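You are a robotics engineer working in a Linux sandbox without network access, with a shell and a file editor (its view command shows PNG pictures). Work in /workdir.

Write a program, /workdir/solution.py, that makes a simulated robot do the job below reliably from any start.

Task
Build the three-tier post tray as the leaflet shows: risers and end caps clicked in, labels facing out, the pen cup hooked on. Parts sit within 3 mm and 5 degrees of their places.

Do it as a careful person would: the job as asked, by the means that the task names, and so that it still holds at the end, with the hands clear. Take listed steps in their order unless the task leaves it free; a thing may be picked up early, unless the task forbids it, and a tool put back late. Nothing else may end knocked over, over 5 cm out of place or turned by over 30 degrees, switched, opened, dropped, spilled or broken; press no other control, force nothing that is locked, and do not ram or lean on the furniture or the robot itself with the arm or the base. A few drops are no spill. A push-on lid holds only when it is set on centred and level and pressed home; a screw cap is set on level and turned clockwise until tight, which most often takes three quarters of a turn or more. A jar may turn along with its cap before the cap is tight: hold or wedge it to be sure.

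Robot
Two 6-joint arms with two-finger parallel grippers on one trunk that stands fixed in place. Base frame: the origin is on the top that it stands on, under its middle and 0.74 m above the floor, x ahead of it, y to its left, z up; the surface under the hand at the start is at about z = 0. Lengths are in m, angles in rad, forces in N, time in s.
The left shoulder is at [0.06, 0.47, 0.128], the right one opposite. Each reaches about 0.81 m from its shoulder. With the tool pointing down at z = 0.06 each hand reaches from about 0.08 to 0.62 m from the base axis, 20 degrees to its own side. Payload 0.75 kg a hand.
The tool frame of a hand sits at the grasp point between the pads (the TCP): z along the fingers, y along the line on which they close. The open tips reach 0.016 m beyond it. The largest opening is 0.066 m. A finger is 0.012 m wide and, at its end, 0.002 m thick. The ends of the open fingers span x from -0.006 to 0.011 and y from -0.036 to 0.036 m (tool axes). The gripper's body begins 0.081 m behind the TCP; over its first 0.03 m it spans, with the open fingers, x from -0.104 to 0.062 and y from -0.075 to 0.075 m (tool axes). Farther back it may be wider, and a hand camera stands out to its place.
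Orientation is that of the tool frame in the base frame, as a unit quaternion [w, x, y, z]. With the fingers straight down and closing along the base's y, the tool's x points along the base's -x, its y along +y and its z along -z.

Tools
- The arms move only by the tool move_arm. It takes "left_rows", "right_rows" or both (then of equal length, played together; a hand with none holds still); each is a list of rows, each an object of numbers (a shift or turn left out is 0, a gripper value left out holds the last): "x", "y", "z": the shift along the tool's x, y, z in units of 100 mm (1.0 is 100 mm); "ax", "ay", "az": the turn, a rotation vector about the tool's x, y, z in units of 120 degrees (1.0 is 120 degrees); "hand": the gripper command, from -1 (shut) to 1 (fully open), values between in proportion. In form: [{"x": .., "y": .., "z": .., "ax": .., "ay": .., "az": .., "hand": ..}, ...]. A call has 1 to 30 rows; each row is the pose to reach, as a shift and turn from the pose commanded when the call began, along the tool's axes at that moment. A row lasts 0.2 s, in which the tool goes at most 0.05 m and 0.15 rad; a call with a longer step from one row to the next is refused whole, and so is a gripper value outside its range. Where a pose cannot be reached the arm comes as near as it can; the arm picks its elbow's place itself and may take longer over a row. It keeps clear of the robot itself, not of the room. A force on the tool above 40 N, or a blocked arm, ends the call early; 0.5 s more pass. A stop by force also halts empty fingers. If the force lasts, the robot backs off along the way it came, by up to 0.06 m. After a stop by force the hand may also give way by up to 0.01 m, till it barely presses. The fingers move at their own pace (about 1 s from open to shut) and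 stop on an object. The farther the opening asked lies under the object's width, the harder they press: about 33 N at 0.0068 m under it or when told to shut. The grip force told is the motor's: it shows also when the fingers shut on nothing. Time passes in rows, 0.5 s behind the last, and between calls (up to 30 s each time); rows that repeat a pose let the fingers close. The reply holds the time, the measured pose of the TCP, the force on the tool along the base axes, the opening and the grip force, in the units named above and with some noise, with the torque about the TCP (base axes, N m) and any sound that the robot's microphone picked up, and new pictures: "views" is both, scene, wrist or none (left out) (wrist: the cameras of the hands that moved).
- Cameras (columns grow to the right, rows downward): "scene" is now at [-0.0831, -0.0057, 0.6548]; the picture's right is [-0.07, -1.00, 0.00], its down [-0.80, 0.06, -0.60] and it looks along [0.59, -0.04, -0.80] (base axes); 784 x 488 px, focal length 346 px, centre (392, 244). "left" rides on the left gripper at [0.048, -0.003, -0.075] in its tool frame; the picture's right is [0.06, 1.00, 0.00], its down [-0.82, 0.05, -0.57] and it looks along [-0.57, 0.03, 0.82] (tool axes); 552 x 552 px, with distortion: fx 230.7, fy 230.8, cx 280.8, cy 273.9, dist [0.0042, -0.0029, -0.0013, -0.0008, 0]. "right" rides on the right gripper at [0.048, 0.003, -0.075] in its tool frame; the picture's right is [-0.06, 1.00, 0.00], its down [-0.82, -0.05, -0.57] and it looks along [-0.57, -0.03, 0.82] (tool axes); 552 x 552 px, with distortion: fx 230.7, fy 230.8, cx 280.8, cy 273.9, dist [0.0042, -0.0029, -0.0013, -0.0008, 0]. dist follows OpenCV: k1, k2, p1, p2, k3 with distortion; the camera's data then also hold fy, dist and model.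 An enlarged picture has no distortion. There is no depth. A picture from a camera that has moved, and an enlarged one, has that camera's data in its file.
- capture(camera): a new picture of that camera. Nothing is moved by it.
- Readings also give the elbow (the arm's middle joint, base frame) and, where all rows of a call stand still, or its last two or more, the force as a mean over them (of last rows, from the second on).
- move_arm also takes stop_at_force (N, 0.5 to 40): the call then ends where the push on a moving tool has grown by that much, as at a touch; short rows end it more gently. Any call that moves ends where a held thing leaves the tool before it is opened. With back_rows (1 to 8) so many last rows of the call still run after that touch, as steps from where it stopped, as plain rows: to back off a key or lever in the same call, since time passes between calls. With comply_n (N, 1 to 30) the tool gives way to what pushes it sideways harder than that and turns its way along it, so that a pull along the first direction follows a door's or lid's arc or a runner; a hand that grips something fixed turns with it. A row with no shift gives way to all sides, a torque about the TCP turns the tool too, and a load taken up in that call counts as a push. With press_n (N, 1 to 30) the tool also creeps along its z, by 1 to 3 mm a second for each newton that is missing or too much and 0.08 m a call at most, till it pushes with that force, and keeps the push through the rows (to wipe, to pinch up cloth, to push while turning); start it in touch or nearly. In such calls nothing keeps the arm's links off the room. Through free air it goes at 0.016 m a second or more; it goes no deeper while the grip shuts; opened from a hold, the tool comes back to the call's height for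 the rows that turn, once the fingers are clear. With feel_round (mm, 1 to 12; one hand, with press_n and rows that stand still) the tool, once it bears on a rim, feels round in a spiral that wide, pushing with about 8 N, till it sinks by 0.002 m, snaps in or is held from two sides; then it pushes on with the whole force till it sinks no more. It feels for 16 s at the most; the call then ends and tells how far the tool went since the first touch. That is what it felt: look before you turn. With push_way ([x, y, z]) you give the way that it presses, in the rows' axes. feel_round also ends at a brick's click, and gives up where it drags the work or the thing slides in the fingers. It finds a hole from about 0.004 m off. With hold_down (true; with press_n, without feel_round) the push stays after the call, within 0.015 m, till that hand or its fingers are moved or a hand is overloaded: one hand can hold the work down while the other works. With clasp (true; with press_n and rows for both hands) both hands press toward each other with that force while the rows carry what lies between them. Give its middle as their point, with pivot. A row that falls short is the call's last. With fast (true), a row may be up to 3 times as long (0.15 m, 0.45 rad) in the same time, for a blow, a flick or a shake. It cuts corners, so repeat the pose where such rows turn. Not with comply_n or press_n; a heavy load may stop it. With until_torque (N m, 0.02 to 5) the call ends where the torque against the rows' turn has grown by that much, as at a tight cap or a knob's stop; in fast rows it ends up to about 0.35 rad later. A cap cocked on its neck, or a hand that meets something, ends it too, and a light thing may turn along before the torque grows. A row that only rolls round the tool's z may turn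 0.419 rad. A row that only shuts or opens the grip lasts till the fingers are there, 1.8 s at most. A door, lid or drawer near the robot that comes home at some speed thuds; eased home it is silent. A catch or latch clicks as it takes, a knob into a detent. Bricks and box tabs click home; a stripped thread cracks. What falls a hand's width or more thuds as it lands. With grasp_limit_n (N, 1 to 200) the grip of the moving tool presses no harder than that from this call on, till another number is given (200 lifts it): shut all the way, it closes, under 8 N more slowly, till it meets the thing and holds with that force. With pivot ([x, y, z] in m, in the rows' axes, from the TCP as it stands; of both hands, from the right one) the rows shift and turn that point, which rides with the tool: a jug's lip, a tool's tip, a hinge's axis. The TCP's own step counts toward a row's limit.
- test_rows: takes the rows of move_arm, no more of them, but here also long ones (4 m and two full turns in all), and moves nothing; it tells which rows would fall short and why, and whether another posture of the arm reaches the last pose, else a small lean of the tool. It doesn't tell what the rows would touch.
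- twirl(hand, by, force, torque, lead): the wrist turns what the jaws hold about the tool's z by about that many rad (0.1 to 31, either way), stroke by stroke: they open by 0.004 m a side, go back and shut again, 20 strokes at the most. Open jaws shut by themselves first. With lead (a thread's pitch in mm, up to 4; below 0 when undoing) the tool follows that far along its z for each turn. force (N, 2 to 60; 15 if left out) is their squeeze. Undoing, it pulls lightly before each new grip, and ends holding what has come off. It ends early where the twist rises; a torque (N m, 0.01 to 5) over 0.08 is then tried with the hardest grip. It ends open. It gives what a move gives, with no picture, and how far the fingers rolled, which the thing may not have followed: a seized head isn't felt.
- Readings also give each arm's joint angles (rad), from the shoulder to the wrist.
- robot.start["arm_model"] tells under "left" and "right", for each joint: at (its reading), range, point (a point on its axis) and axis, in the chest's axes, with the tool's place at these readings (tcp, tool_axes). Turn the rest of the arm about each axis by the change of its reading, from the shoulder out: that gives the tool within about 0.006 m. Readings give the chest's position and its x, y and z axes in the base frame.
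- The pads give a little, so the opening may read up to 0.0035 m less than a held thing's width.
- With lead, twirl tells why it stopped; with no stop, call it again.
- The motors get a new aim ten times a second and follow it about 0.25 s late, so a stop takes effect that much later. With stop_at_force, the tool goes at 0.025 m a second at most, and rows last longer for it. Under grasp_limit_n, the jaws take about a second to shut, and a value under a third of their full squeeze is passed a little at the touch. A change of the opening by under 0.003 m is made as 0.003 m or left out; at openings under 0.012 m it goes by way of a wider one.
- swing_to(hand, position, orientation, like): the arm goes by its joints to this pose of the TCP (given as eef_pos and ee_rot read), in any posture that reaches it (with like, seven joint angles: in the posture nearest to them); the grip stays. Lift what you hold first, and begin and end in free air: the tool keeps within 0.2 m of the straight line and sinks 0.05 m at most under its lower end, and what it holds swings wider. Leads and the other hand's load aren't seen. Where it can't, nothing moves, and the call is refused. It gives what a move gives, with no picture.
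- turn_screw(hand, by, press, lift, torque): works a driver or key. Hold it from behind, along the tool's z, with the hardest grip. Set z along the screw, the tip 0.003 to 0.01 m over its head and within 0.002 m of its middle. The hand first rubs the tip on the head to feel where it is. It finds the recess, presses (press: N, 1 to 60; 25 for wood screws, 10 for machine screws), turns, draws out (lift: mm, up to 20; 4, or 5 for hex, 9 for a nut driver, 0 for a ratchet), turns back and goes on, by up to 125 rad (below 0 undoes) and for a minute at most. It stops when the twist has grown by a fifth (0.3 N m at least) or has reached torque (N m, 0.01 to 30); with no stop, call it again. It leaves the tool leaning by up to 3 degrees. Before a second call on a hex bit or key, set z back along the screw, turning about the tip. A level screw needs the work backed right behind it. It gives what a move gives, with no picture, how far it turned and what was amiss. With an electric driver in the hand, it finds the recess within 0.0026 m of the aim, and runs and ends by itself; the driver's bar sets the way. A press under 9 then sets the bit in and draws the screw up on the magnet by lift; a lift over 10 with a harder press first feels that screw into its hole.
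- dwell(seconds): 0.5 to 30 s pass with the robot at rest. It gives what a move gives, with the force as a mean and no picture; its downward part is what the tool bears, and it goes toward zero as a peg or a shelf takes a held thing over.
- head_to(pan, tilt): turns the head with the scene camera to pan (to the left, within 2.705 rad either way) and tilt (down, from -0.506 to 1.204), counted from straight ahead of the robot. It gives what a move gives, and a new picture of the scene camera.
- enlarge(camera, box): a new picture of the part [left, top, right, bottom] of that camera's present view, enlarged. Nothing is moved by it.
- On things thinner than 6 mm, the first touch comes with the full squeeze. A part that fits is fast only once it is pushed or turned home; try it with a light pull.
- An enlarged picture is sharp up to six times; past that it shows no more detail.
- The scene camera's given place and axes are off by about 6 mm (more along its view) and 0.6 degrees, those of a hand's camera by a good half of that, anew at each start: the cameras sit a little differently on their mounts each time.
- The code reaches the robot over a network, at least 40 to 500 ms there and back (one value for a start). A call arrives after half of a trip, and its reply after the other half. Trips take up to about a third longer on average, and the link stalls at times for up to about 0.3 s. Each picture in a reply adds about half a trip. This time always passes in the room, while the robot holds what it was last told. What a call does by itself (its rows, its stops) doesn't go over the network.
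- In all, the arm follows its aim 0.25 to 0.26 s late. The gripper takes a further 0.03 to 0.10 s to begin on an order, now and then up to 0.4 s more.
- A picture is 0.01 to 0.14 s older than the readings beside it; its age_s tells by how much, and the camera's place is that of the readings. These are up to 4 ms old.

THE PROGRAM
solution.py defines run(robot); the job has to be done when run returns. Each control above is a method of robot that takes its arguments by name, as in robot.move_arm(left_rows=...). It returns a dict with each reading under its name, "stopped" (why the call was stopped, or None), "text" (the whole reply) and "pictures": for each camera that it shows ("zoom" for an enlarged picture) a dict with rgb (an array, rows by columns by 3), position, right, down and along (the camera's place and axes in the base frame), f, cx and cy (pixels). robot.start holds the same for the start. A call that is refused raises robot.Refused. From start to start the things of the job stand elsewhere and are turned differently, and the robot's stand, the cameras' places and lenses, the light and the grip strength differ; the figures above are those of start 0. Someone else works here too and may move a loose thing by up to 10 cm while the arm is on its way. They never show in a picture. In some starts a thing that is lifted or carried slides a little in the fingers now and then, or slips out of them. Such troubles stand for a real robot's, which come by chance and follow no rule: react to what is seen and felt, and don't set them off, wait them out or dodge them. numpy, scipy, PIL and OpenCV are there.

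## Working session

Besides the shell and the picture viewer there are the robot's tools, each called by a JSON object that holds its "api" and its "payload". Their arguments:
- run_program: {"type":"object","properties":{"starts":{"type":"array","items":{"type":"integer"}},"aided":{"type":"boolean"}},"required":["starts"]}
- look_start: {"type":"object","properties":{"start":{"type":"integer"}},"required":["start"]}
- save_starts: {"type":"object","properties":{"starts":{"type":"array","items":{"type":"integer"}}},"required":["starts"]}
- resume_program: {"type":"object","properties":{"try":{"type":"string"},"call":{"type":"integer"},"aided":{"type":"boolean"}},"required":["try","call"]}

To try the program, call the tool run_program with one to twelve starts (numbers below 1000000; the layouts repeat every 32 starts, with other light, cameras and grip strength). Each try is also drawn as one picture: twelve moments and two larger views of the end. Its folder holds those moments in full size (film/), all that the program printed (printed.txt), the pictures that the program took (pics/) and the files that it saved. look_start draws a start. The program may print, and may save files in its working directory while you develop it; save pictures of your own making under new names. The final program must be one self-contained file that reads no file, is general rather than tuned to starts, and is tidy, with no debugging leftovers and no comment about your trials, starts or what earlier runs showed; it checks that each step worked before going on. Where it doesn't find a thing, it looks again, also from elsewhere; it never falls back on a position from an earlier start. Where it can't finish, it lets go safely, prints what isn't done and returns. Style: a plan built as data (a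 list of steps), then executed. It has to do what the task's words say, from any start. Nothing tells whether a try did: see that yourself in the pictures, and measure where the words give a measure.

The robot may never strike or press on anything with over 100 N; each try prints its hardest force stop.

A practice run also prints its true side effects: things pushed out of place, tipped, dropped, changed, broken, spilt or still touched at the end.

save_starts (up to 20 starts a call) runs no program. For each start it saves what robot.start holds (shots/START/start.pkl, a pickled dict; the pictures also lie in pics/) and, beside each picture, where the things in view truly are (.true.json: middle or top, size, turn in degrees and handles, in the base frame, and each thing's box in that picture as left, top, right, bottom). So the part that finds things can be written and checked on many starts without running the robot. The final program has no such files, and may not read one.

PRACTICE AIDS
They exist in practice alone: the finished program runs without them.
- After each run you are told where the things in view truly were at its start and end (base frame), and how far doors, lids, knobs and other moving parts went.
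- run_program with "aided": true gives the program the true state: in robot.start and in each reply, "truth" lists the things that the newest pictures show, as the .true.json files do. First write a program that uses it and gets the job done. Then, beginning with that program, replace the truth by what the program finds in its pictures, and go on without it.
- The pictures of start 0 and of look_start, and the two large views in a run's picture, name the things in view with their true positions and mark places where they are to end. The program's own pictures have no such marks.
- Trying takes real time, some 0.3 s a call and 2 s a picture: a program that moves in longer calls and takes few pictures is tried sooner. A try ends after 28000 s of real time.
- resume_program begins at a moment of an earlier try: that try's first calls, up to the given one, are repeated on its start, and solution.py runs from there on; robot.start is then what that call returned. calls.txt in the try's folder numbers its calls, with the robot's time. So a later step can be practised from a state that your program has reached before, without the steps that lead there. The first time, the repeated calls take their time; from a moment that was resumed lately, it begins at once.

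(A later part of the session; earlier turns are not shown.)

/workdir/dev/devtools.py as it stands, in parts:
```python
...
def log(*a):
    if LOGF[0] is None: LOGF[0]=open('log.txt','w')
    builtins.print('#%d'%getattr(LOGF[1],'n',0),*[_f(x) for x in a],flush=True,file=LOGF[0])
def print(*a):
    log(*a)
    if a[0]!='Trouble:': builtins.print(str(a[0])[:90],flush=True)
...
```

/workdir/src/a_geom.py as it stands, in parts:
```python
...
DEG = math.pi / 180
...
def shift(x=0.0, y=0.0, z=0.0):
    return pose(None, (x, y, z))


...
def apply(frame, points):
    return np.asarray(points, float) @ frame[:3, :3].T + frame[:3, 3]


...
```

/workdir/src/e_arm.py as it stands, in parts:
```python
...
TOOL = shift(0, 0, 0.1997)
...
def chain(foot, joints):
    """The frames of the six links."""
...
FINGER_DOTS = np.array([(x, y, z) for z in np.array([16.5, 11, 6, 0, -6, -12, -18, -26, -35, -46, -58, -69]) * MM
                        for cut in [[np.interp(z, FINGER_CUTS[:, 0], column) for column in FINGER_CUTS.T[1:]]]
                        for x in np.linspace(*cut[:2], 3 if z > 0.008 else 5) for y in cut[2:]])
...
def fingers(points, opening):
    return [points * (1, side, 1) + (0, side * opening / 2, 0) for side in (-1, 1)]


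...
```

```bash
cd /workdir && cat > dev/t20.py <<'EOF'
import sys,runpy,pickle,glob,re
M=runpy.run_path('/workdir/dev/fake.py');globals().update({k:v for k,v in M.items() if not k.startswith('__')})
np.set_printoptions(precision=2,suppress=True,linewidth=200)
F=shift(0,0,.1282)
for d in sorted(glob.glob('/workdir/runs/015_*')):
    L=pickle.load(open(d+'/log.pkl','rb'))
    for k,(name,kw,r) in enumerate(L):
        t=r['text']
        if "robot's body" in t:
            side='left' if 'left hand out' in t else 'right';g=1 if side=='right' else -1
            q=np.delete(r[side+'_joint angles'],2)*[g,1,1,g,1,g];T=chain(F,q)[-1]@TOOL;out=[]
            for o in(r[side+'_opening'],.066):
                W=apply(T,np.vstack(fingers(FINGER_DOTS,o)));a,b=np.hypot(W[:,0],W[:,1])-.115,W[:,2]-.087
                G=np.hypot(np.maximum(a,0),np.maximum(b,0))+np.minimum(np.maximum(a,b),0);out+=[G.min()*1e3];c=W[G.argmin()]
            builtins.print(d[-7:],k+1,r[side+'_opening'],np.array(out),'az %.0f z %.0f'%(math.atan2(c[1],c[0])/DEG,c[2]*1e3))
EOF
python3 dev/t20.py | awk 'NR%2==1' | head -24
```

```text
start12 379 0.0357 [0.84 0.14] az -30 z 87
start12 382 0.0357 [-2.62 -1.19] az -28 z 86
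start14 393 0.0652 [6.86 6.47] az 54 z 88
start14 395 0.0652 [6.86 6.47] az 54 z 88
_start3 471 0.0278 [16.61 -0.18] az -13 z 84
_start3 1112 0.04 [424.22 415.9 ] az 92 z 233
_start3 1114 0.04 [424.14 415.83] az 92 z 234
_start3 1117 0.04 [424.14 415.83] az 92 z 234
_start3 1120 0.04 [424.14 415.83] az 92 z 234
_start3 1122 0.04 [424.14 415.83] az 92 z 234
_start6 525 0.0281 [ 8.83 -1.28] az 14 z 80
_start6 532 0.0281 [ 1.11 -8.37] az 14 z 74
_start9 240 0.0276 [ 2.11 -4.46] az 31 z 75
_start9 244 0.0276 [ 0.84 -7.71] az 31 z 77
```

```bash
cd /workdir && ls && wc -l src/* && cat build.sh && cat dev/devtools.py
```

```text
build.sh
dev
pics
runs
shots
solution.py
src
start0
   104 src/a_geom.py
   145 src/b_shapes.py
   316 src/c_vision.py
   175 src/d_parts.py
   319 src/e_arm.py
   169 src/f_cell.py
   209 src/g_find.py
   157 src/h_grasp.py
   222 src/i_skills.py
   319 src/j_job.py
  2135 total
#!/bin/bash
# usage: build.sh [dev files...]
cd /workdir; cat src/[a-z]_*.py "$@" > solution.py; python3 -c "import ast;ast.parse(open('solution.py').read())"

# ---------------------------------------------------------------- DEV
import pickle,time,os
from PIL import Image
np.set_printoptions(precision=2,suppress=True,linewidth=220)
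U6=np.repeat([1e3,1/DEG],3)
class Rec:
    def __init__(s,r): s.r=r;s.start=r.start;s.Refused=r.Refused;s.log=[];s.n=0;s.t=0
    def __getattr__(s,name):
        def f(**kw):
            rep=getattr(s.r,name)(**kw);s.n+=1;s.t=rep.get('t',s.t)
            d={k:v for k,v in rep.items() if k not in('pictures','arm_model')}
            d['pictures']={c:{k:v for k,v in p.items() if k!='rgb'} for c,p in (rep.get('pictures') or {}).items()}
            s.log.append((name,kw,d))
            x=[l for l in rep['text'].split('\n') if not l.startswith(('left_','right_','chest','head pan','t:','left joints','right joints','stops so far'))]
            if x and name in('move_arm','swing_to','dwell'): log('   t=%.0f'%s.t,' | '.join(x)[:300])
            return rep
        return f
    def save(s): pickle.dump(s.log,open('log.pkl','wb'))
NOV=[0]
def overlay(view,world,tag='',up=1):
    E=Edges(view,world.things,world.things,1)
    im=cv2.resize(view.rgb,None,fx=up,fy=up,interpolation=cv2.INTER_CUBIC)
    im=(255*(im/255.)**0.7).astype('u1')
    cov=cv2.resize(view.covered,None,fx=up,fy=up,interpolation=cv2.INTER_NEAREST)
    im[cv2.morphologyEx(cov,cv2.MORPH_GRADIENT,np.ones((2,2),'u1'))>0]=(200,0,200)
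    if E.count:
        for p,k in zip(E.pixels,E.match(1)[4]):
            cv2.circle(im,tuple(np.rint(((p+.5)*up-.5)*16).astype(int)),14,(0,255,0) if k>0.3 else (255,0,0),-1,cv2.LINE_AA,4)
    cv2.putText(im,tag,(4,14),0,.5,(255,255,0),1,cv2.LINE_AA)
    return im
_fit=Cell.fit
def fit_dbg(self,views,focus):
    r=_fit(self,views,focus)
    n=getattr(self.link.robot,'n',0)
    for k,v in enumerate(views):
        Image.fromarray(overlay(v,self.world,'%d %s'%(n,' '.join('%s %d/%.2f'%(f.name,*x) for f,x in zip(focus,r))))).save('ov%04d_%d.jpg'%(n,k),quality=88)
    return r
Cell.fit=fit_dbg
import builtins
def _f(x):
    if isinstance(x,float): return round(float(x),4)
    if isinstance(x,(list,tuple)): return [_f(k) if not isinstance(k,float) else round(float(k),2) for k in x]
    if isinstance(x,np.ndarray) and x.dtype.kind=='f': return '['+' '.join('%.1f'%k for k in x.ravel())+']'
    return x
LOGF=[None,None]
def log(*a):
    if LOGF[0] is None: LOGF[0]=open('log.txt','w')
    builtins.print('#%d'%getattr(LOGF[1],'n',0),*[_f(x) for x in a],flush=True,file=LOGF[0])
def print(*a):
    log(*a)
    if a[0]!='Trouble:': builtins.print(str(a[0])[:90],flush=True)
_run=run
def run(robot):
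    robot=LOGF[1]=Rec(robot)
    try: (globals().get('main') or _run)(robot)
    finally: robot.save()
```

```bash
cd /workdir && cat src/a_geom.py src/b_shapes.py
```

```text
import math
from dataclasses import dataclass

import cv2
import numpy as np
from scipy import ndimage
from scipy.linalg import block_diag
from scipy.optimize import least_squares
from scipy.spatial.transform import Rotation

MM = 0.001
DEG = math.pi / 180
UP = np.array([0.0, 0.0, 1.0])


# ---------------------------------------------------------------- poses

def rot(vector):
    return cv2.Rodrigues(np.asarray(vector, float))[0]


def rotvec(matrix):
    return Rotation.from_matrix(matrix[:3, :3]).as_rotvec()


def pose(turn=None, origin=(0, 0, 0)):
    result = np.eye(4)
    if turn is not None:
        result[:3, :3] = turn
    result[:3, 3] = origin
    return result


def shift(x=0.0, y=0.0, z=0.0):
    return pose(None, (x, y, z))


def spin(axis, angle):
    result = np.eye(4)
    a, b = (axis + 1) % 3, (axis + 2) % 3
    result[a, a] = result[b, b] = math.cos(angle)
    result[b, a] = math.sin(angle)
    result[a, b] = -result[b, a]
    return result


def rx(angle):
    return spin(0, angle)


def ry(angle):
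    return spin(1, angle)


def rz(angle):
    return spin(2, angle)


def place(x=0.0, y=0.0, z=0.0, turn=0.0):
    """A level pose from mm and degrees."""
    return shift(x * MM, y * MM, z * MM) @ rz(turn * DEG)


def inv(frame):
    back = frame[:3, :3].T
    return pose(back, -back @ frame[:3, 3])


def apply(frame, points):
    return np.asarray(points, float) @ frame[:3, :3].T + frame[:3, 3]


def twist(frame):
    return np.concatenate([frame[:3, 3], rotvec(frame)])


def untwist(vector):
    return pose(rot(vector[3:]), vector[:3])


def heading(frame):
    return math.atan2(frame[1, 0], frame[0, 0])


def lean(frame):
    return math.acos(np.clip(frame[2, 2], -1, 1))


def wrap(angle):
    return (angle + math.pi) % (2 * math.pi) - math.pi


def norm(vector):
    return float(np.linalg.norm(vector))


def unit(vector):
    return np.asarray(vector, float) / max(norm(vector), 1e-12)


def blend(first, second, part):
    turn = rotvec(first[:3, :3].T @ second[:3, :3])
    return pose(first[:3, :3] @ rot(turn * part), first[:3, 3] + (second[:3, 3] - first[:3, 3]) * part)


# ---------------------------------------------------------------- shapes

TABLE_RGB = (190, 190, 180)
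BLACK, BLUE, ORANGE = (64, 64, 63), (45, 80, 135), (182, 90, 22)
GREEN, YELLOW, RED = (55, 130, 62), (190, 152, 35), (172, 56, 48)
WOOD, STEEL, GREY, WHITE = (156, 123, 80), (140, 135, 120), (100, 102, 98), (200, 200, 190)
HOLE, SOOT = (12, 12, 12), (40, 40, 38)
RING = np.array([rz(k * 30 * DEG)[:3, 0] for k in range(12)])


def lattice(low, high, gap):
    steps = [np.linspace(a, b, math.ceil((b - a) / gap) + 1) for a, b in zip(low, high)]
    return np.stack(np.meshgrid(*steps), -1).reshape(-1, len(steps))


class Shape:
    """Boxes and upright cones in a part's own frame, given in mm, with their edges."""

    def __init__(self):
        self.boxes, self.cones = [], []

    def box(self, x, y, z, rgb, side=0.6, trim=0.0):
        """side: brightness of upright faces; trim: how far the upright corners are rounded."""
        self.boxes.append((*np.sort([x, y, z]).ravel() * MM, *rgb, side, trim * MM))
        return self

    def cone(self, x, y, z, radii, rgb, side=0.6):
        self.cones.append((*np.array([x, y, *z, *radii]) * MM, *rgb, side))
        return self

    def done(self):
        boxes = np.array(self.boxes, float).reshape(-1, 11)
        self.cones = np.array(self.cones, float).reshape(-1, 10)
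        self.low, self.high = boxes[:, 0:6:2], boxes[:, 1:6:2]
        self.rgb = np.vstack([boxes[:, 6:9], self.cones[:, 6:9]])
        self.side = np.concatenate([boxes[:, 9], self.cones[:, 9]])
        lines = []
        for index, (low, high) in enumerate(zip(self.low, self.high)):
            trim = boxes[index, 10]
            for axis in range(2 if trim else 3):
                others = [k for k in range(3) if k != axis]
                for a in (low[others[0]], high[others[0]]):
                    for b in (low[others[1]], high[others[1]]):
                        ends = np.array([low + trim, high - trim])
                        ends[:, others] = a, b
                        lines.append((*ends.ravel(), index))
        self.lines = np.array(lines).reshape(-1, 7)
        self.hulls = [lattice(low, high, 9) for low, high in zip(self.low, self.high)]
        dots = [lattice(low, high, 0.012) for low, high in zip(self.low, self.high)]
        for x, y, z0, z1, r0, r1 in self.cones[:, :6]:
            rings = [RING * radius + (x, y, z) for z, radius in np.linspace((z0, r0), (z1, r1), 2 + int((z1 - z0) / 0.012))]
            self.hulls.append(np.vstack([rings[0], rings[-1]]))
            dots += [ring[::2] for ring in rings]
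        self.hull, dots = np.vstack(self.hulls), np.vstack(dots)
        self.dots = dots[np.unique(np.rint(dots / 0.006), axis=0, return_index=True)[1]]
        self.least, self.most = self.hull.min(0), self.hull.max(0)
        self.corners, self.middle = lattice(self.least, self.most, 9), (self.least + self.most) / 2
        self.radius = norm(self.most - self.middle)
        return self

    def distance(self, points):
        """From each point to the nearest solid; below zero inside it."""
        points, cones = points[:, None], self.cones
        outs = [np.maximum(self.low - points, points - self.high),
                np.stack([np.linalg.norm(points[..., :2] - cones[:, :2], axis=2) - cones[:, 4:6].max(1),
                          np.maximum(cones[:, 2] - points[..., 2], points[..., 2] - cones[:, 3])], -1)]
        return np.hstack([np.linalg.norm(np.maximum(out, 0), axis=2) + np.minimum(out.max(2), 0) for out in outs]).min(1)

    def edges(self, eye, gap):
        """Points, tangents and solid numbers on all edges and outlines as seen from eye, gap (rad) apart."""
        lines = [self.lines]
        points, tangents, owners = [], [], []
        for k, (x, y, z0, z1, r0, r1) in enumerate(self.cones[:, :6]):
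            index = len(self.low) + k
            away = math.hypot(eye[0] - x, eye[1] - y)
            ratio = (r0 + (r1 - r0) * (eye[2] - z0) / (z1 - z0)) / max(away, 1e-6)
            if abs(ratio) < 1 and z1 - z0 > MM:
                for sign in (-1, 1):
                    angle = math.atan2(eye[1] - y, eye[0] - x) + sign * math.acos(ratio)
                    c, s = math.cos(angle), math.sin(angle)
                    lines.append([[x + r0 * c, y + r0 * s, z0, x + r1 * c, y + r1 * s, z1, index]])
            for z, radius in ((z0, r0), (z1, r1))[int(z1 - z0 < 0.2 * MM):]:
                count = int(np.clip(2 * math.pi * radius / (gap * math.hypot(away, eye[2] - z)), 6, 90))
                angle = np.arange(count) * 2 * math.pi / count
                c, s = np.cos(angle), np.sin(angle)
                points.append(np.stack([x + radius * c, y + radius * s, z + 0 * c], 1))
                tangents.append(np.stack([-s, c, 0 * c], 1))
                owners.append(np.full(count, index))
        lines = np.vstack(lines)
        if len(lines):
            first, second = lines[:, :3] - eye, lines[:, 3:6] - eye
            near, far = np.linalg.norm(first, axis=1), np.linalg.norm(second, axis=1)
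            span = np.arccos(np.clip((first * second).sum(1) / (near * far), -1, 1))
            counts = np.minimum(span / gap + 0.5, 150).astype(int)
            which = np.repeat(np.arange(len(lines)), counts)
            part = (np.arange(len(which)) - np.repeat(np.cumsum(counts) - counts, counts) + 0.5) / counts[which]
            part = part * near[which] / (part * near[which] + (1 - part) * far[which])
            run = (second - first)[which]
            points.append(lines[which, :3] + part[:, None] * run)
            tangents.append(run / np.linalg.norm(run, axis=1)[:, None])
            owners.append(lines[which, 6].astype(int))
        return np.vstack(points), np.vstack(tangents), np.concatenate(owners)

    def cast(self, eye, rays):
        """Depth, solid number and surface normal of the first hit of each ray."""
        rays = np.where(np.abs(rays) < 1e-9, 1e-9, rays)
        count = len(rays)
        rows = np.arange(count)
        depth, owner, normal = np.full(count, np.inf), np.zeros(count, int), np.zeros((count, 3))
        if len(self.low):
            a, b = (self.low - eye) / rays[:, None], (self.high - eye) / rays[:, None]
            enter, leave = np.minimum(a, b), np.maximum(a, b)
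            hit = np.maximum(np.maximum(enter[..., 0], enter[..., 1]), enter[..., 2])
            out = np.minimum(np.minimum(leave[..., 0], leave[..., 1]), leave[..., 2])
            hit[(hit > out) | (hit < 0)] = np.inf
            owner = hit.argmin(1)
            depth = hit[rows, owner]
            axis = enter[rows, owner].argmax(1)
            normal[rows, axis] = -np.sign(rays[rows, axis])
        if len(self.cones):
            x, y, z0, z1, r0, r1 = self.cones[:, :6].T
            dx, dy, dz = rays.T[:, :, None]
            ox, oy, slope = eye[0] - x, eye[1] - y, (r1 - r0) / (z1 - z0)
            radius = r0 + slope * (eye[2] - z0)
            a = dx * dx + dy * dy - (slope * dz) ** 2 + 1e-15
            b = ox * dx + oy * dy - radius * slope * dz
            root = b * b - a * (ox * ox + oy * oy - radius * radius)
            wall = (-b - np.sqrt(np.maximum(root, 0))) / a
            height = eye[2] + wall * dz
            wall[(root < 0) | (height < z0) | (height > z1) | (wall < 0)] = np.inf
            lid = (np.where(dz < 0, z1, z0) - eye[2]) / dz
            lid[((ox + lid * dx) ** 2 + (oy + lid * dy) ** 2 > np.where(dz < 0, r1, r0) ** 2) | (lid < 0)] = np.inf
            best = np.minimum(wall, lid).argmin(1)
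            wall, lid = wall[rows, best], lid[rows, best]
            at = np.nonzero(np.minimum(wall, lid) < depth)[0]
            best, flat = best[at], (lid < wall)[at]
            depth[at], owner[at] = np.minimum(wall, lid)[at], len(self.low) + best
            outward = eye[:2] + depth[at, None] * rays[at, :2] - self.cones[best, :2]
            outward /= np.linalg.norm(outward, axis=1)[:, None] + 1e-12
            faces = np.column_stack([outward, -slope[best]]) / np.hypot(1, slope[best])[:, None]
            faces[flat] = -np.sign(rays[at[flat], 2:]) * UP
            normal[at] = faces
        return depth, owner, normal
```

```bash
cd /workdir && cat src/c_vision.py
```

```text
# ---------------------------------------------------------------- fitting shapes to pictures

class Frame:
    """A pose that rides on a parent frame (None: the table). With a shape, it is a thing that shows."""

    def __init__(self, name, local, parent=None, shape=None, shiny=False):
        self.name, self.local, self.parent, self.shape, self.shiny = name, local, parent, shape, shiny
        self.lost = False

    @property
    def known(self):
        return not self.lost and (self.parent is None or self.parent.known)

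    @property
    def world(self):
        return self.local if self.parent is None else self.parent.world @ self.local

    def put(self, world, parent=None):
        self.parent = parent
        self.local = world if parent is None else inv(parent.world) @ world

    def rides(self, other):
        return self is other or (self.parent is not None and self.parent.rides(other))


class View:
    """An undistorted picture, the frame of its camera, and the pixels that the robot itself covers."""

    def __init__(self, picture, camera):
        self.camera, self.rgb = camera, np.ascontiguousarray(picture["rgb"])
        self.f = float(picture["f"])
        self.centre = np.array([picture["cx"] - 0.5, picture["cy"] - 0.5])
        self.size = np.array(self.rgb.shape[1::-1])
        if picture.get("dist") is not None:
            lens = np.array([[self.f, 0, self.centre[0]], [0, picture["fy"], self.centre[1]], [0, 0, 1]])
            plain = np.array([[self.f, 0, self.centre[0]], [0, self.f, self.centre[1]], [0, 0, 1]])
            maps = cv2.initUndistortRectifyMap(lens, np.array(picture["dist"], float), None, plain,
                                               tuple(self.size), cv2.CV_32FC1)
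            self.rgb = cv2.remap(self.rgb, *maps, cv2.INTER_CUBIC, borderMode=cv2.BORDER_REPLICATE)
        self.covered = np.zeros(self.rgb.shape[:2], np.uint8)
        self.blurred = {}

    def tones(self, blur):
        if blur not in self.blurred:
            self.blurred[blur] = cv2.GaussianBlur(self.rgb.astype(np.float32), (0, 0), blur)
        return self.blurred[blur]

    def pixels(self, points):
        local = apply(inv(self.camera.world), points)
        depth = local[..., 2:]
        return local[..., :2] / np.maximum(depth, 1e-4) * self.f + self.centre, depth[..., 0]

    def rays(self, pixels):
        flat = (np.asarray(pixels, float) - self.centre) / self.f
        return np.concatenate([flat, np.ones_like(flat[..., :1])], -1) @ self.camera.world[:3, :3].T

    def on_level(self, pixels, height):
        eye, rays = self.camera.world[:3, 3], self.rays(pixels)
        return eye + rays * ((height - eye[2]) / rays[..., 2:])

    def clear(self, pixels, margin=2):
        inside = ((pixels >= margin) & (pixels < self.size - 1 - margin)).all(-1)
        whole = np.clip(np.rint(pixels), 0, self.size - 1).astype(int)
        return inside & (self.covered[whole[..., 1], whole[..., 0]] == 0)

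    def sample(self, image, pixels):
        pixels = np.asarray(pixels, np.float32)
        grid = pixels.reshape(len(pixels), -1, 2)
        values = cv2.remap(image, grid[..., 0], grid[..., 1], cv2.INTER_LINEAR, borderMode=cv2.BORDER_REPLICATE)
        return values.reshape(pixels.shape[:-1] + image.shape[2:])

    def bounds(self, thing):
        pixels, depth = self.pixels(apply(thing.world, thing.shape.corners))
        if depth.max() < 0.01:
            return np.full(2, -2.0), np.full(2, -1.0)
        if depth.min() < 0.01:
            return np.zeros(2), self.size * 1.0
        return pixels.min(0), pixels.max(0)

    def shows(self, thing):
        low, high = self.bounds(thing)
        return bool((high > 0).all() and (low < self.size).all())

    def render(self, things, pixels):
        """Thing number (-1: none), solid number, depth and expected colour at these pixels."""
        eye, rays = self.camera.world[:3, 3], self.rays(pixels)
        count = len(pixels)
        which, solid, depth = np.full(count, -1), np.zeros(count, int), np.full(count, np.inf)
        colour = np.tile(np.array(TABLE_RGB, float), (count, 1))
        for number, thing in enumerate(things):
            low, high = self.bounds(thing)
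            at = np.nonzero(((pixels >= low) & (pixels <= high)).all(1))[0]
            if len(at):
                world = thing.world
                hit, owner, normal = thing.shape.cast(apply(inv(world), eye), rays[at] @ world[:3, :3])
                nearer = hit < depth[at]
                at, owner = at[nearer], owner[nearer]
                which[at], solid[at], depth[at] = number, owner, hit[nearer]
                side = thing.shape.side[owner]
                light = side + (1 - side) * np.clip(normal[nearer] @ world[2, :3], -0.3, 1)
                colour[at] = thing.shape.rgb[owner] * light[:, None]
        return which, solid, depth, colour


def tone(rgb):
    return np.sqrt(np.maximum(rgb, 0) + 8)


class Edges:
    """The edges that some things should show in a view, each with the colour steps found across it."""

    STEPS = 15

    def __init__(self, view, things, wanted, scale):
        self.view, self.things, self.scale = view, [t for t in things if view.shows(t)], scale
        self.count = 0
        camera = view.camera.world
        eye = camera[:3, 3]
        found = []
        for number, thing in enumerate(self.things):
            if thing in wanted:
                world = thing.world
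                points, tangents, solids = thing.shape.edges(apply(inv(world), eye), (3.5 + 1.2 * scale) / view.f)
                found.append((points, apply(world, points), tangents @ world[:3, :3].T, solids,
                              np.full(len(points), number)))
        if not found:
            return
        local, points, tangents, solids, owners = (np.concatenate(part) for part in zip(*found))
        pixels, depth = view.pixels(points)
        along = view.pixels(points + tangents * 1e-4)[0] - pixels
        along /= np.linalg.norm(along, axis=1)[:, None] + 1e-12
        across = along[:, ::-1] * (1, -1)
        probe = 0.2 + 0.7 * scale
        keep = np.nonzero((depth > 0.02) & view.clear(pixels + across * 2 * probe) &
                          view.clear(pixels - across * 2 * probe))[0]
        if not len(keep):
            return
        offsets = np.array([-0.1, 0.1, -probe, probe])[:, None, None]
        which, solid, hit, colour = view.render(self.things, (pixels[keep] + offsets * across[keep]).reshape(-1, 2))
        which, solid, hit = which.reshape(4, -1), solid.reshape(4, -1), hit.reshape(4, -1)
        colour = tone(colour).reshape(4, -1, 3)
        step = colour[3] - colour[2]
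        contrast = np.linalg.norm(step, axis=1)
        shiny = np.array([t.shiny for t in self.things] + [False])[which[2:]].any(0)
        mine = which == owners[keep]
        seen = (hit[:2] > depth[keep] * (1 - 2 / view.f) - 0.3 * MM).all(0)
        seen &= (mine[:2] & (solid[:2] == solids[keep])).any(0) & mine[2:].any(0)
        seen &= (((colour[1] - colour[0]) * step).sum(1) > 0.6 * contrast) & (contrast > 0.9)
        seen &= (mine[2:] | (hit[2:] > depth[keep] - 4 * MM)).all(0)
        keep = keep[seen]
        self.count = len(keep)
        if not self.count:
            return
        self.local, self.owners, self.solids = local[keep], owners[keep], solids[keep]
        self.pixels, self.across = pixels[keep], across[keep]
        self.outline = (which[0] != which[1])[seen]
        self.spots = np.arange(-self.STEPS, self.STEPS + 1) * scale * 0.4
        image = view.tones(round(0.3 + 0.45 * scale, 2))
        strip = self.pixels[:, None] + self.spots[:, None] * self.across[:, None]
        values = sum(view.sample(image, strip + k * (1 + 0.4 * scale) * along[keep][:, None]) for k in (-1, 0, 1)) / 3
        middle = values[:, self.STEPS - 5:self.STEPS + 6].mean(1, keepdims=True)
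        values = values ** 2 / (2 * middle.clip(1))
        slopes = np.zeros_like(values)
        slopes[:, 1:-1] = (values[:, 2:] - values[:, :-2]) / tone(middle)
        way = (step / (contrast[:, None] + 1e-9))[seen]
        ahead = np.einsum("nsc,nc->ns", slopes, way)
        whole = np.linalg.norm(slopes, axis=2)
        answer = np.where(shiny[seen, None], whole * 0.6, ahead * np.clip(ahead / (whole + 1e-9), 0, 1) ** 2)
        left, middle, right = answer[:, :-2], answer[:, 1:-1], answer[:, 2:]
        peak = (middle > left) & (middle >= right) & view.clear(strip[:, 1:-1], 0)
        peak[:, [0, -1]] = False
        expected = np.where(shiny, 2.0, contrast)[seen, None]
        self.strength = np.where(peak, np.clip((middle - 0.25) / (0.4 * expected), 0, 1), 0)
        self.places = self.spots[1:-1] + 0.2 * scale * (left - right) / np.minimum(left - 2 * middle + right, -1e-9) * peak
        self.trust = np.clip(expected[:, 0] / 5, 0.25, 1) * np.where(self.outline, 1, 0.6)

    def points(self):
        worlds = np.array([t.world for t in self.things])[self.owners]
        return np.einsum("nij,nj->ni", worlds[:, :3, :3], self.local) + worlds[:, :3, 3]

    def match(self, spread):
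        """How far each edge lies from the steps near it, and how well it is matched (0 to 1)."""
        points = self.points()
        pixels, depth = self.view.pixels(points)
        gaps = self.places - ((pixels - self.pixels) * self.across).sum(1)[:, None]
        weights = self.strength * np.exp(-0.5 * (gaps / spread) ** 2)
        total = weights.sum(1)
        return points, pixels, depth, (weights * gaps).sum(1) / (total + 1e-9), weights.max(1)

    def equations(self, spread):
        """For each thing, the normal equations of its small motion against the camera, in the table's axes."""
        points, pixels, depth, gap, quality = self.match(spread)
        slant = -((pixels - self.view.centre) * self.across).sum(1) / self.view.f
        push = np.column_stack([self.across, slant]) @ self.view.camera.world[:3, :3].T * (self.view.f / depth[:, None])
        rows = np.hstack([push, np.cross(points, push)])
        weight = self.trust * quality / (quality + 0.15) * np.minimum(self.strength.max(1) * 2, 1) / self.scale ** 2
        for number in np.unique(self.owners):
            mine = self.owners == number
            weighted = rows[mine].T * weight[mine]
            matrix = weighted @ rows[mine]
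            soften = np.linalg.inv(np.eye(6) + matrix * doubt(0.12, 0.12, 0, 0) ** 2)
            yield self.things[number], soften @ matrix, soften @ weighted @ gap[mine]

    def support(self, thing):
        """Weighted number of a thing's edge points that should show, and of those that do."""
        if not self.count or thing not in self.things:
            return 0.0, 0.0
        mine = self.owners == self.things.index(thing)
        quality = self.match(1.0 * self.scale)[4]
        return float(self.trust[mine].sum()), float((self.trust * quality)[mine].sum())


class World:
    """All frames, with the joint covariance of their small errors along and about their own axes."""

    def __init__(self):
        self.frames, self.spread, self.edges = [], np.zeros((0, 0)), []

    @property
    def things(self):
        return [frame for frame in self.frames if frame.shape and frame.known]

    def add(self, frame, unsure, axes=None):
        self.frames.append(frame)
        self.spread = np.pad(self.spread, (0, 6))
        self.loosen(frame, unsure, axes)
        return frame

    def slot(self, frame):
        first = 6 * self.frames.index(frame)
        return slice(first, first + 6)

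    def loosen(self, frame, unsure, axes=None):
        """Adds doubt, given in the axes of a pose or else in those of the table."""
        turn = np.kron(np.eye(2), frame.world[:3, :3].T @ (np.eye(3) if axes is None else axes[:3, :3]))
        at = self.slot(frame)
        self.spread[at, at] += turn * unsure ** 2 @ turn.T

    def put(self, frame, where, parent, unsure, axes=None):
        frame.put(where, parent)
        frame.lost = False
        self.spread[self.slot(frame)] = self.spread[:, self.slot(frame)] = 0
        self.loosen(frame, unsure, axes)

    def turn(self, frame, motion):
        """Turns a frame about its own origin, keeping its doubt."""
        at, back = self.slot(frame), np.kron(np.eye(2), motion[:3, :3].T)
        frame.local = frame.local @ motion
        self.spread[at] = back @ self.spread[at]
        self.spread[:, at] = self.spread[:, at] @ back.T

    def saved(self):
        return [(frame.local, frame.parent, frame.lost) for frame in self.frames], self.spread.copy()

    def restore(self, saved):
        for frame, state in zip(self.frames, saved[0]):
            frame.local, frame.parent, frame.lost = state
        self.spread = saved[1].copy()

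    def lever(self, frame):
        """How the errors of all frames move this one."""
        rows = np.zeros((6, len(self.spread)))
        while frame is not None:
            world, part = frame.world, rows[:, self.slot(frame)]
            part[:3, :3] = part[3:, 3:] = world[:3, :3]
            part[:3, 3:] = np.cross(world[:3, 3], world[:3, :3].T).T
            frame = frame.parent
        return rows

    def unsure(self, thing, other):
        """Largest standard deviation of a corner of the thing as seen from the other frame."""
        lever = self.lever(thing) - self.lever(other)
        spread = lever @ self.spread @ lever.T
        rows = np.array([np.hstack([np.eye(3), np.cross(corner, np.eye(3))])
                         for corner in apply(thing.world, thing.shape.corners)])
        return math.sqrt(max(np.einsum("kij,jl,kil->ki", rows, spread, rows).max(), 0))

    def fit(self, views, wanted, coarsest, scenery=None):
        """Moves the frames until the edges of the wanted things lie on the colour steps in the views."""
        starts, size = [frame.local for frame in self.frames], len(self.spread)
        drift, spread, scenery = np.zeros(size), self.spread, scenery or self.things
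        for scale in np.geomspace(max(coarsest, 1), 1, 2 + round(math.log(max(coarsest, 1), 2))):
            self.edges = [edges for edges in (Edges(view, scenery, wanted, scale) for view in views) if edges.count]
            if not self.edges:
                break
            levers = {frame: self.lever(frame) for frame in [*wanted, *(view.camera for view in views)]}
            for width in (2.5, 1.7, 1.2, 0.9, 0.8):
                parts = [(levers[thing] - levers[edges.view.camera], matrix, pull)
                         for edges in self.edges for thing, matrix, pull in edges.equations(width * scale)]
                lever = np.vstack([part[0] for part in parts])
                matrix, pull = block_diag(*(part[1] for part in parts)), np.concatenate([part[2] for part in parts])
                cross = self.spread @ lever.T
                gain = np.linalg.solve(np.eye(len(pull)) + lever @ cross @ matrix, cross.T).T
                drift = gain @ (pull + matrix @ (lever @ drift))
                for frame, start, part in zip(self.frames, starts, drift.reshape(-1, 6)):
                    frame.local = start @ untwist(part) if part.any() else start
            spread = self.spread - gain @ matrix @ cross.T
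        self.spread = (spread + spread.T) / 2

    def support(self, *things):
        """After a fit: how many edge points of these things should show, and the share of them that does."""
        due, met = np.sum([(0, 0)] + [edges.support(thing) for edges in self.edges for thing in things], axis=0)
        return float(due), float(met / max(due, 1e-9))


def doubt(level, height, tilt, turn):
    """Standard deviations in mm and degrees as a six-vector."""
    return np.array([level * MM, level * MM, height * MM, tilt * DEG, tilt * DEG, turn * DEG])


def camera_pose(picture):
    axes = np.column_stack([picture["right"], picture["down"], picture["along"]])
    u, _, v = np.linalg.svd(axes)
    return pose(u @ v, picture["position"])
```

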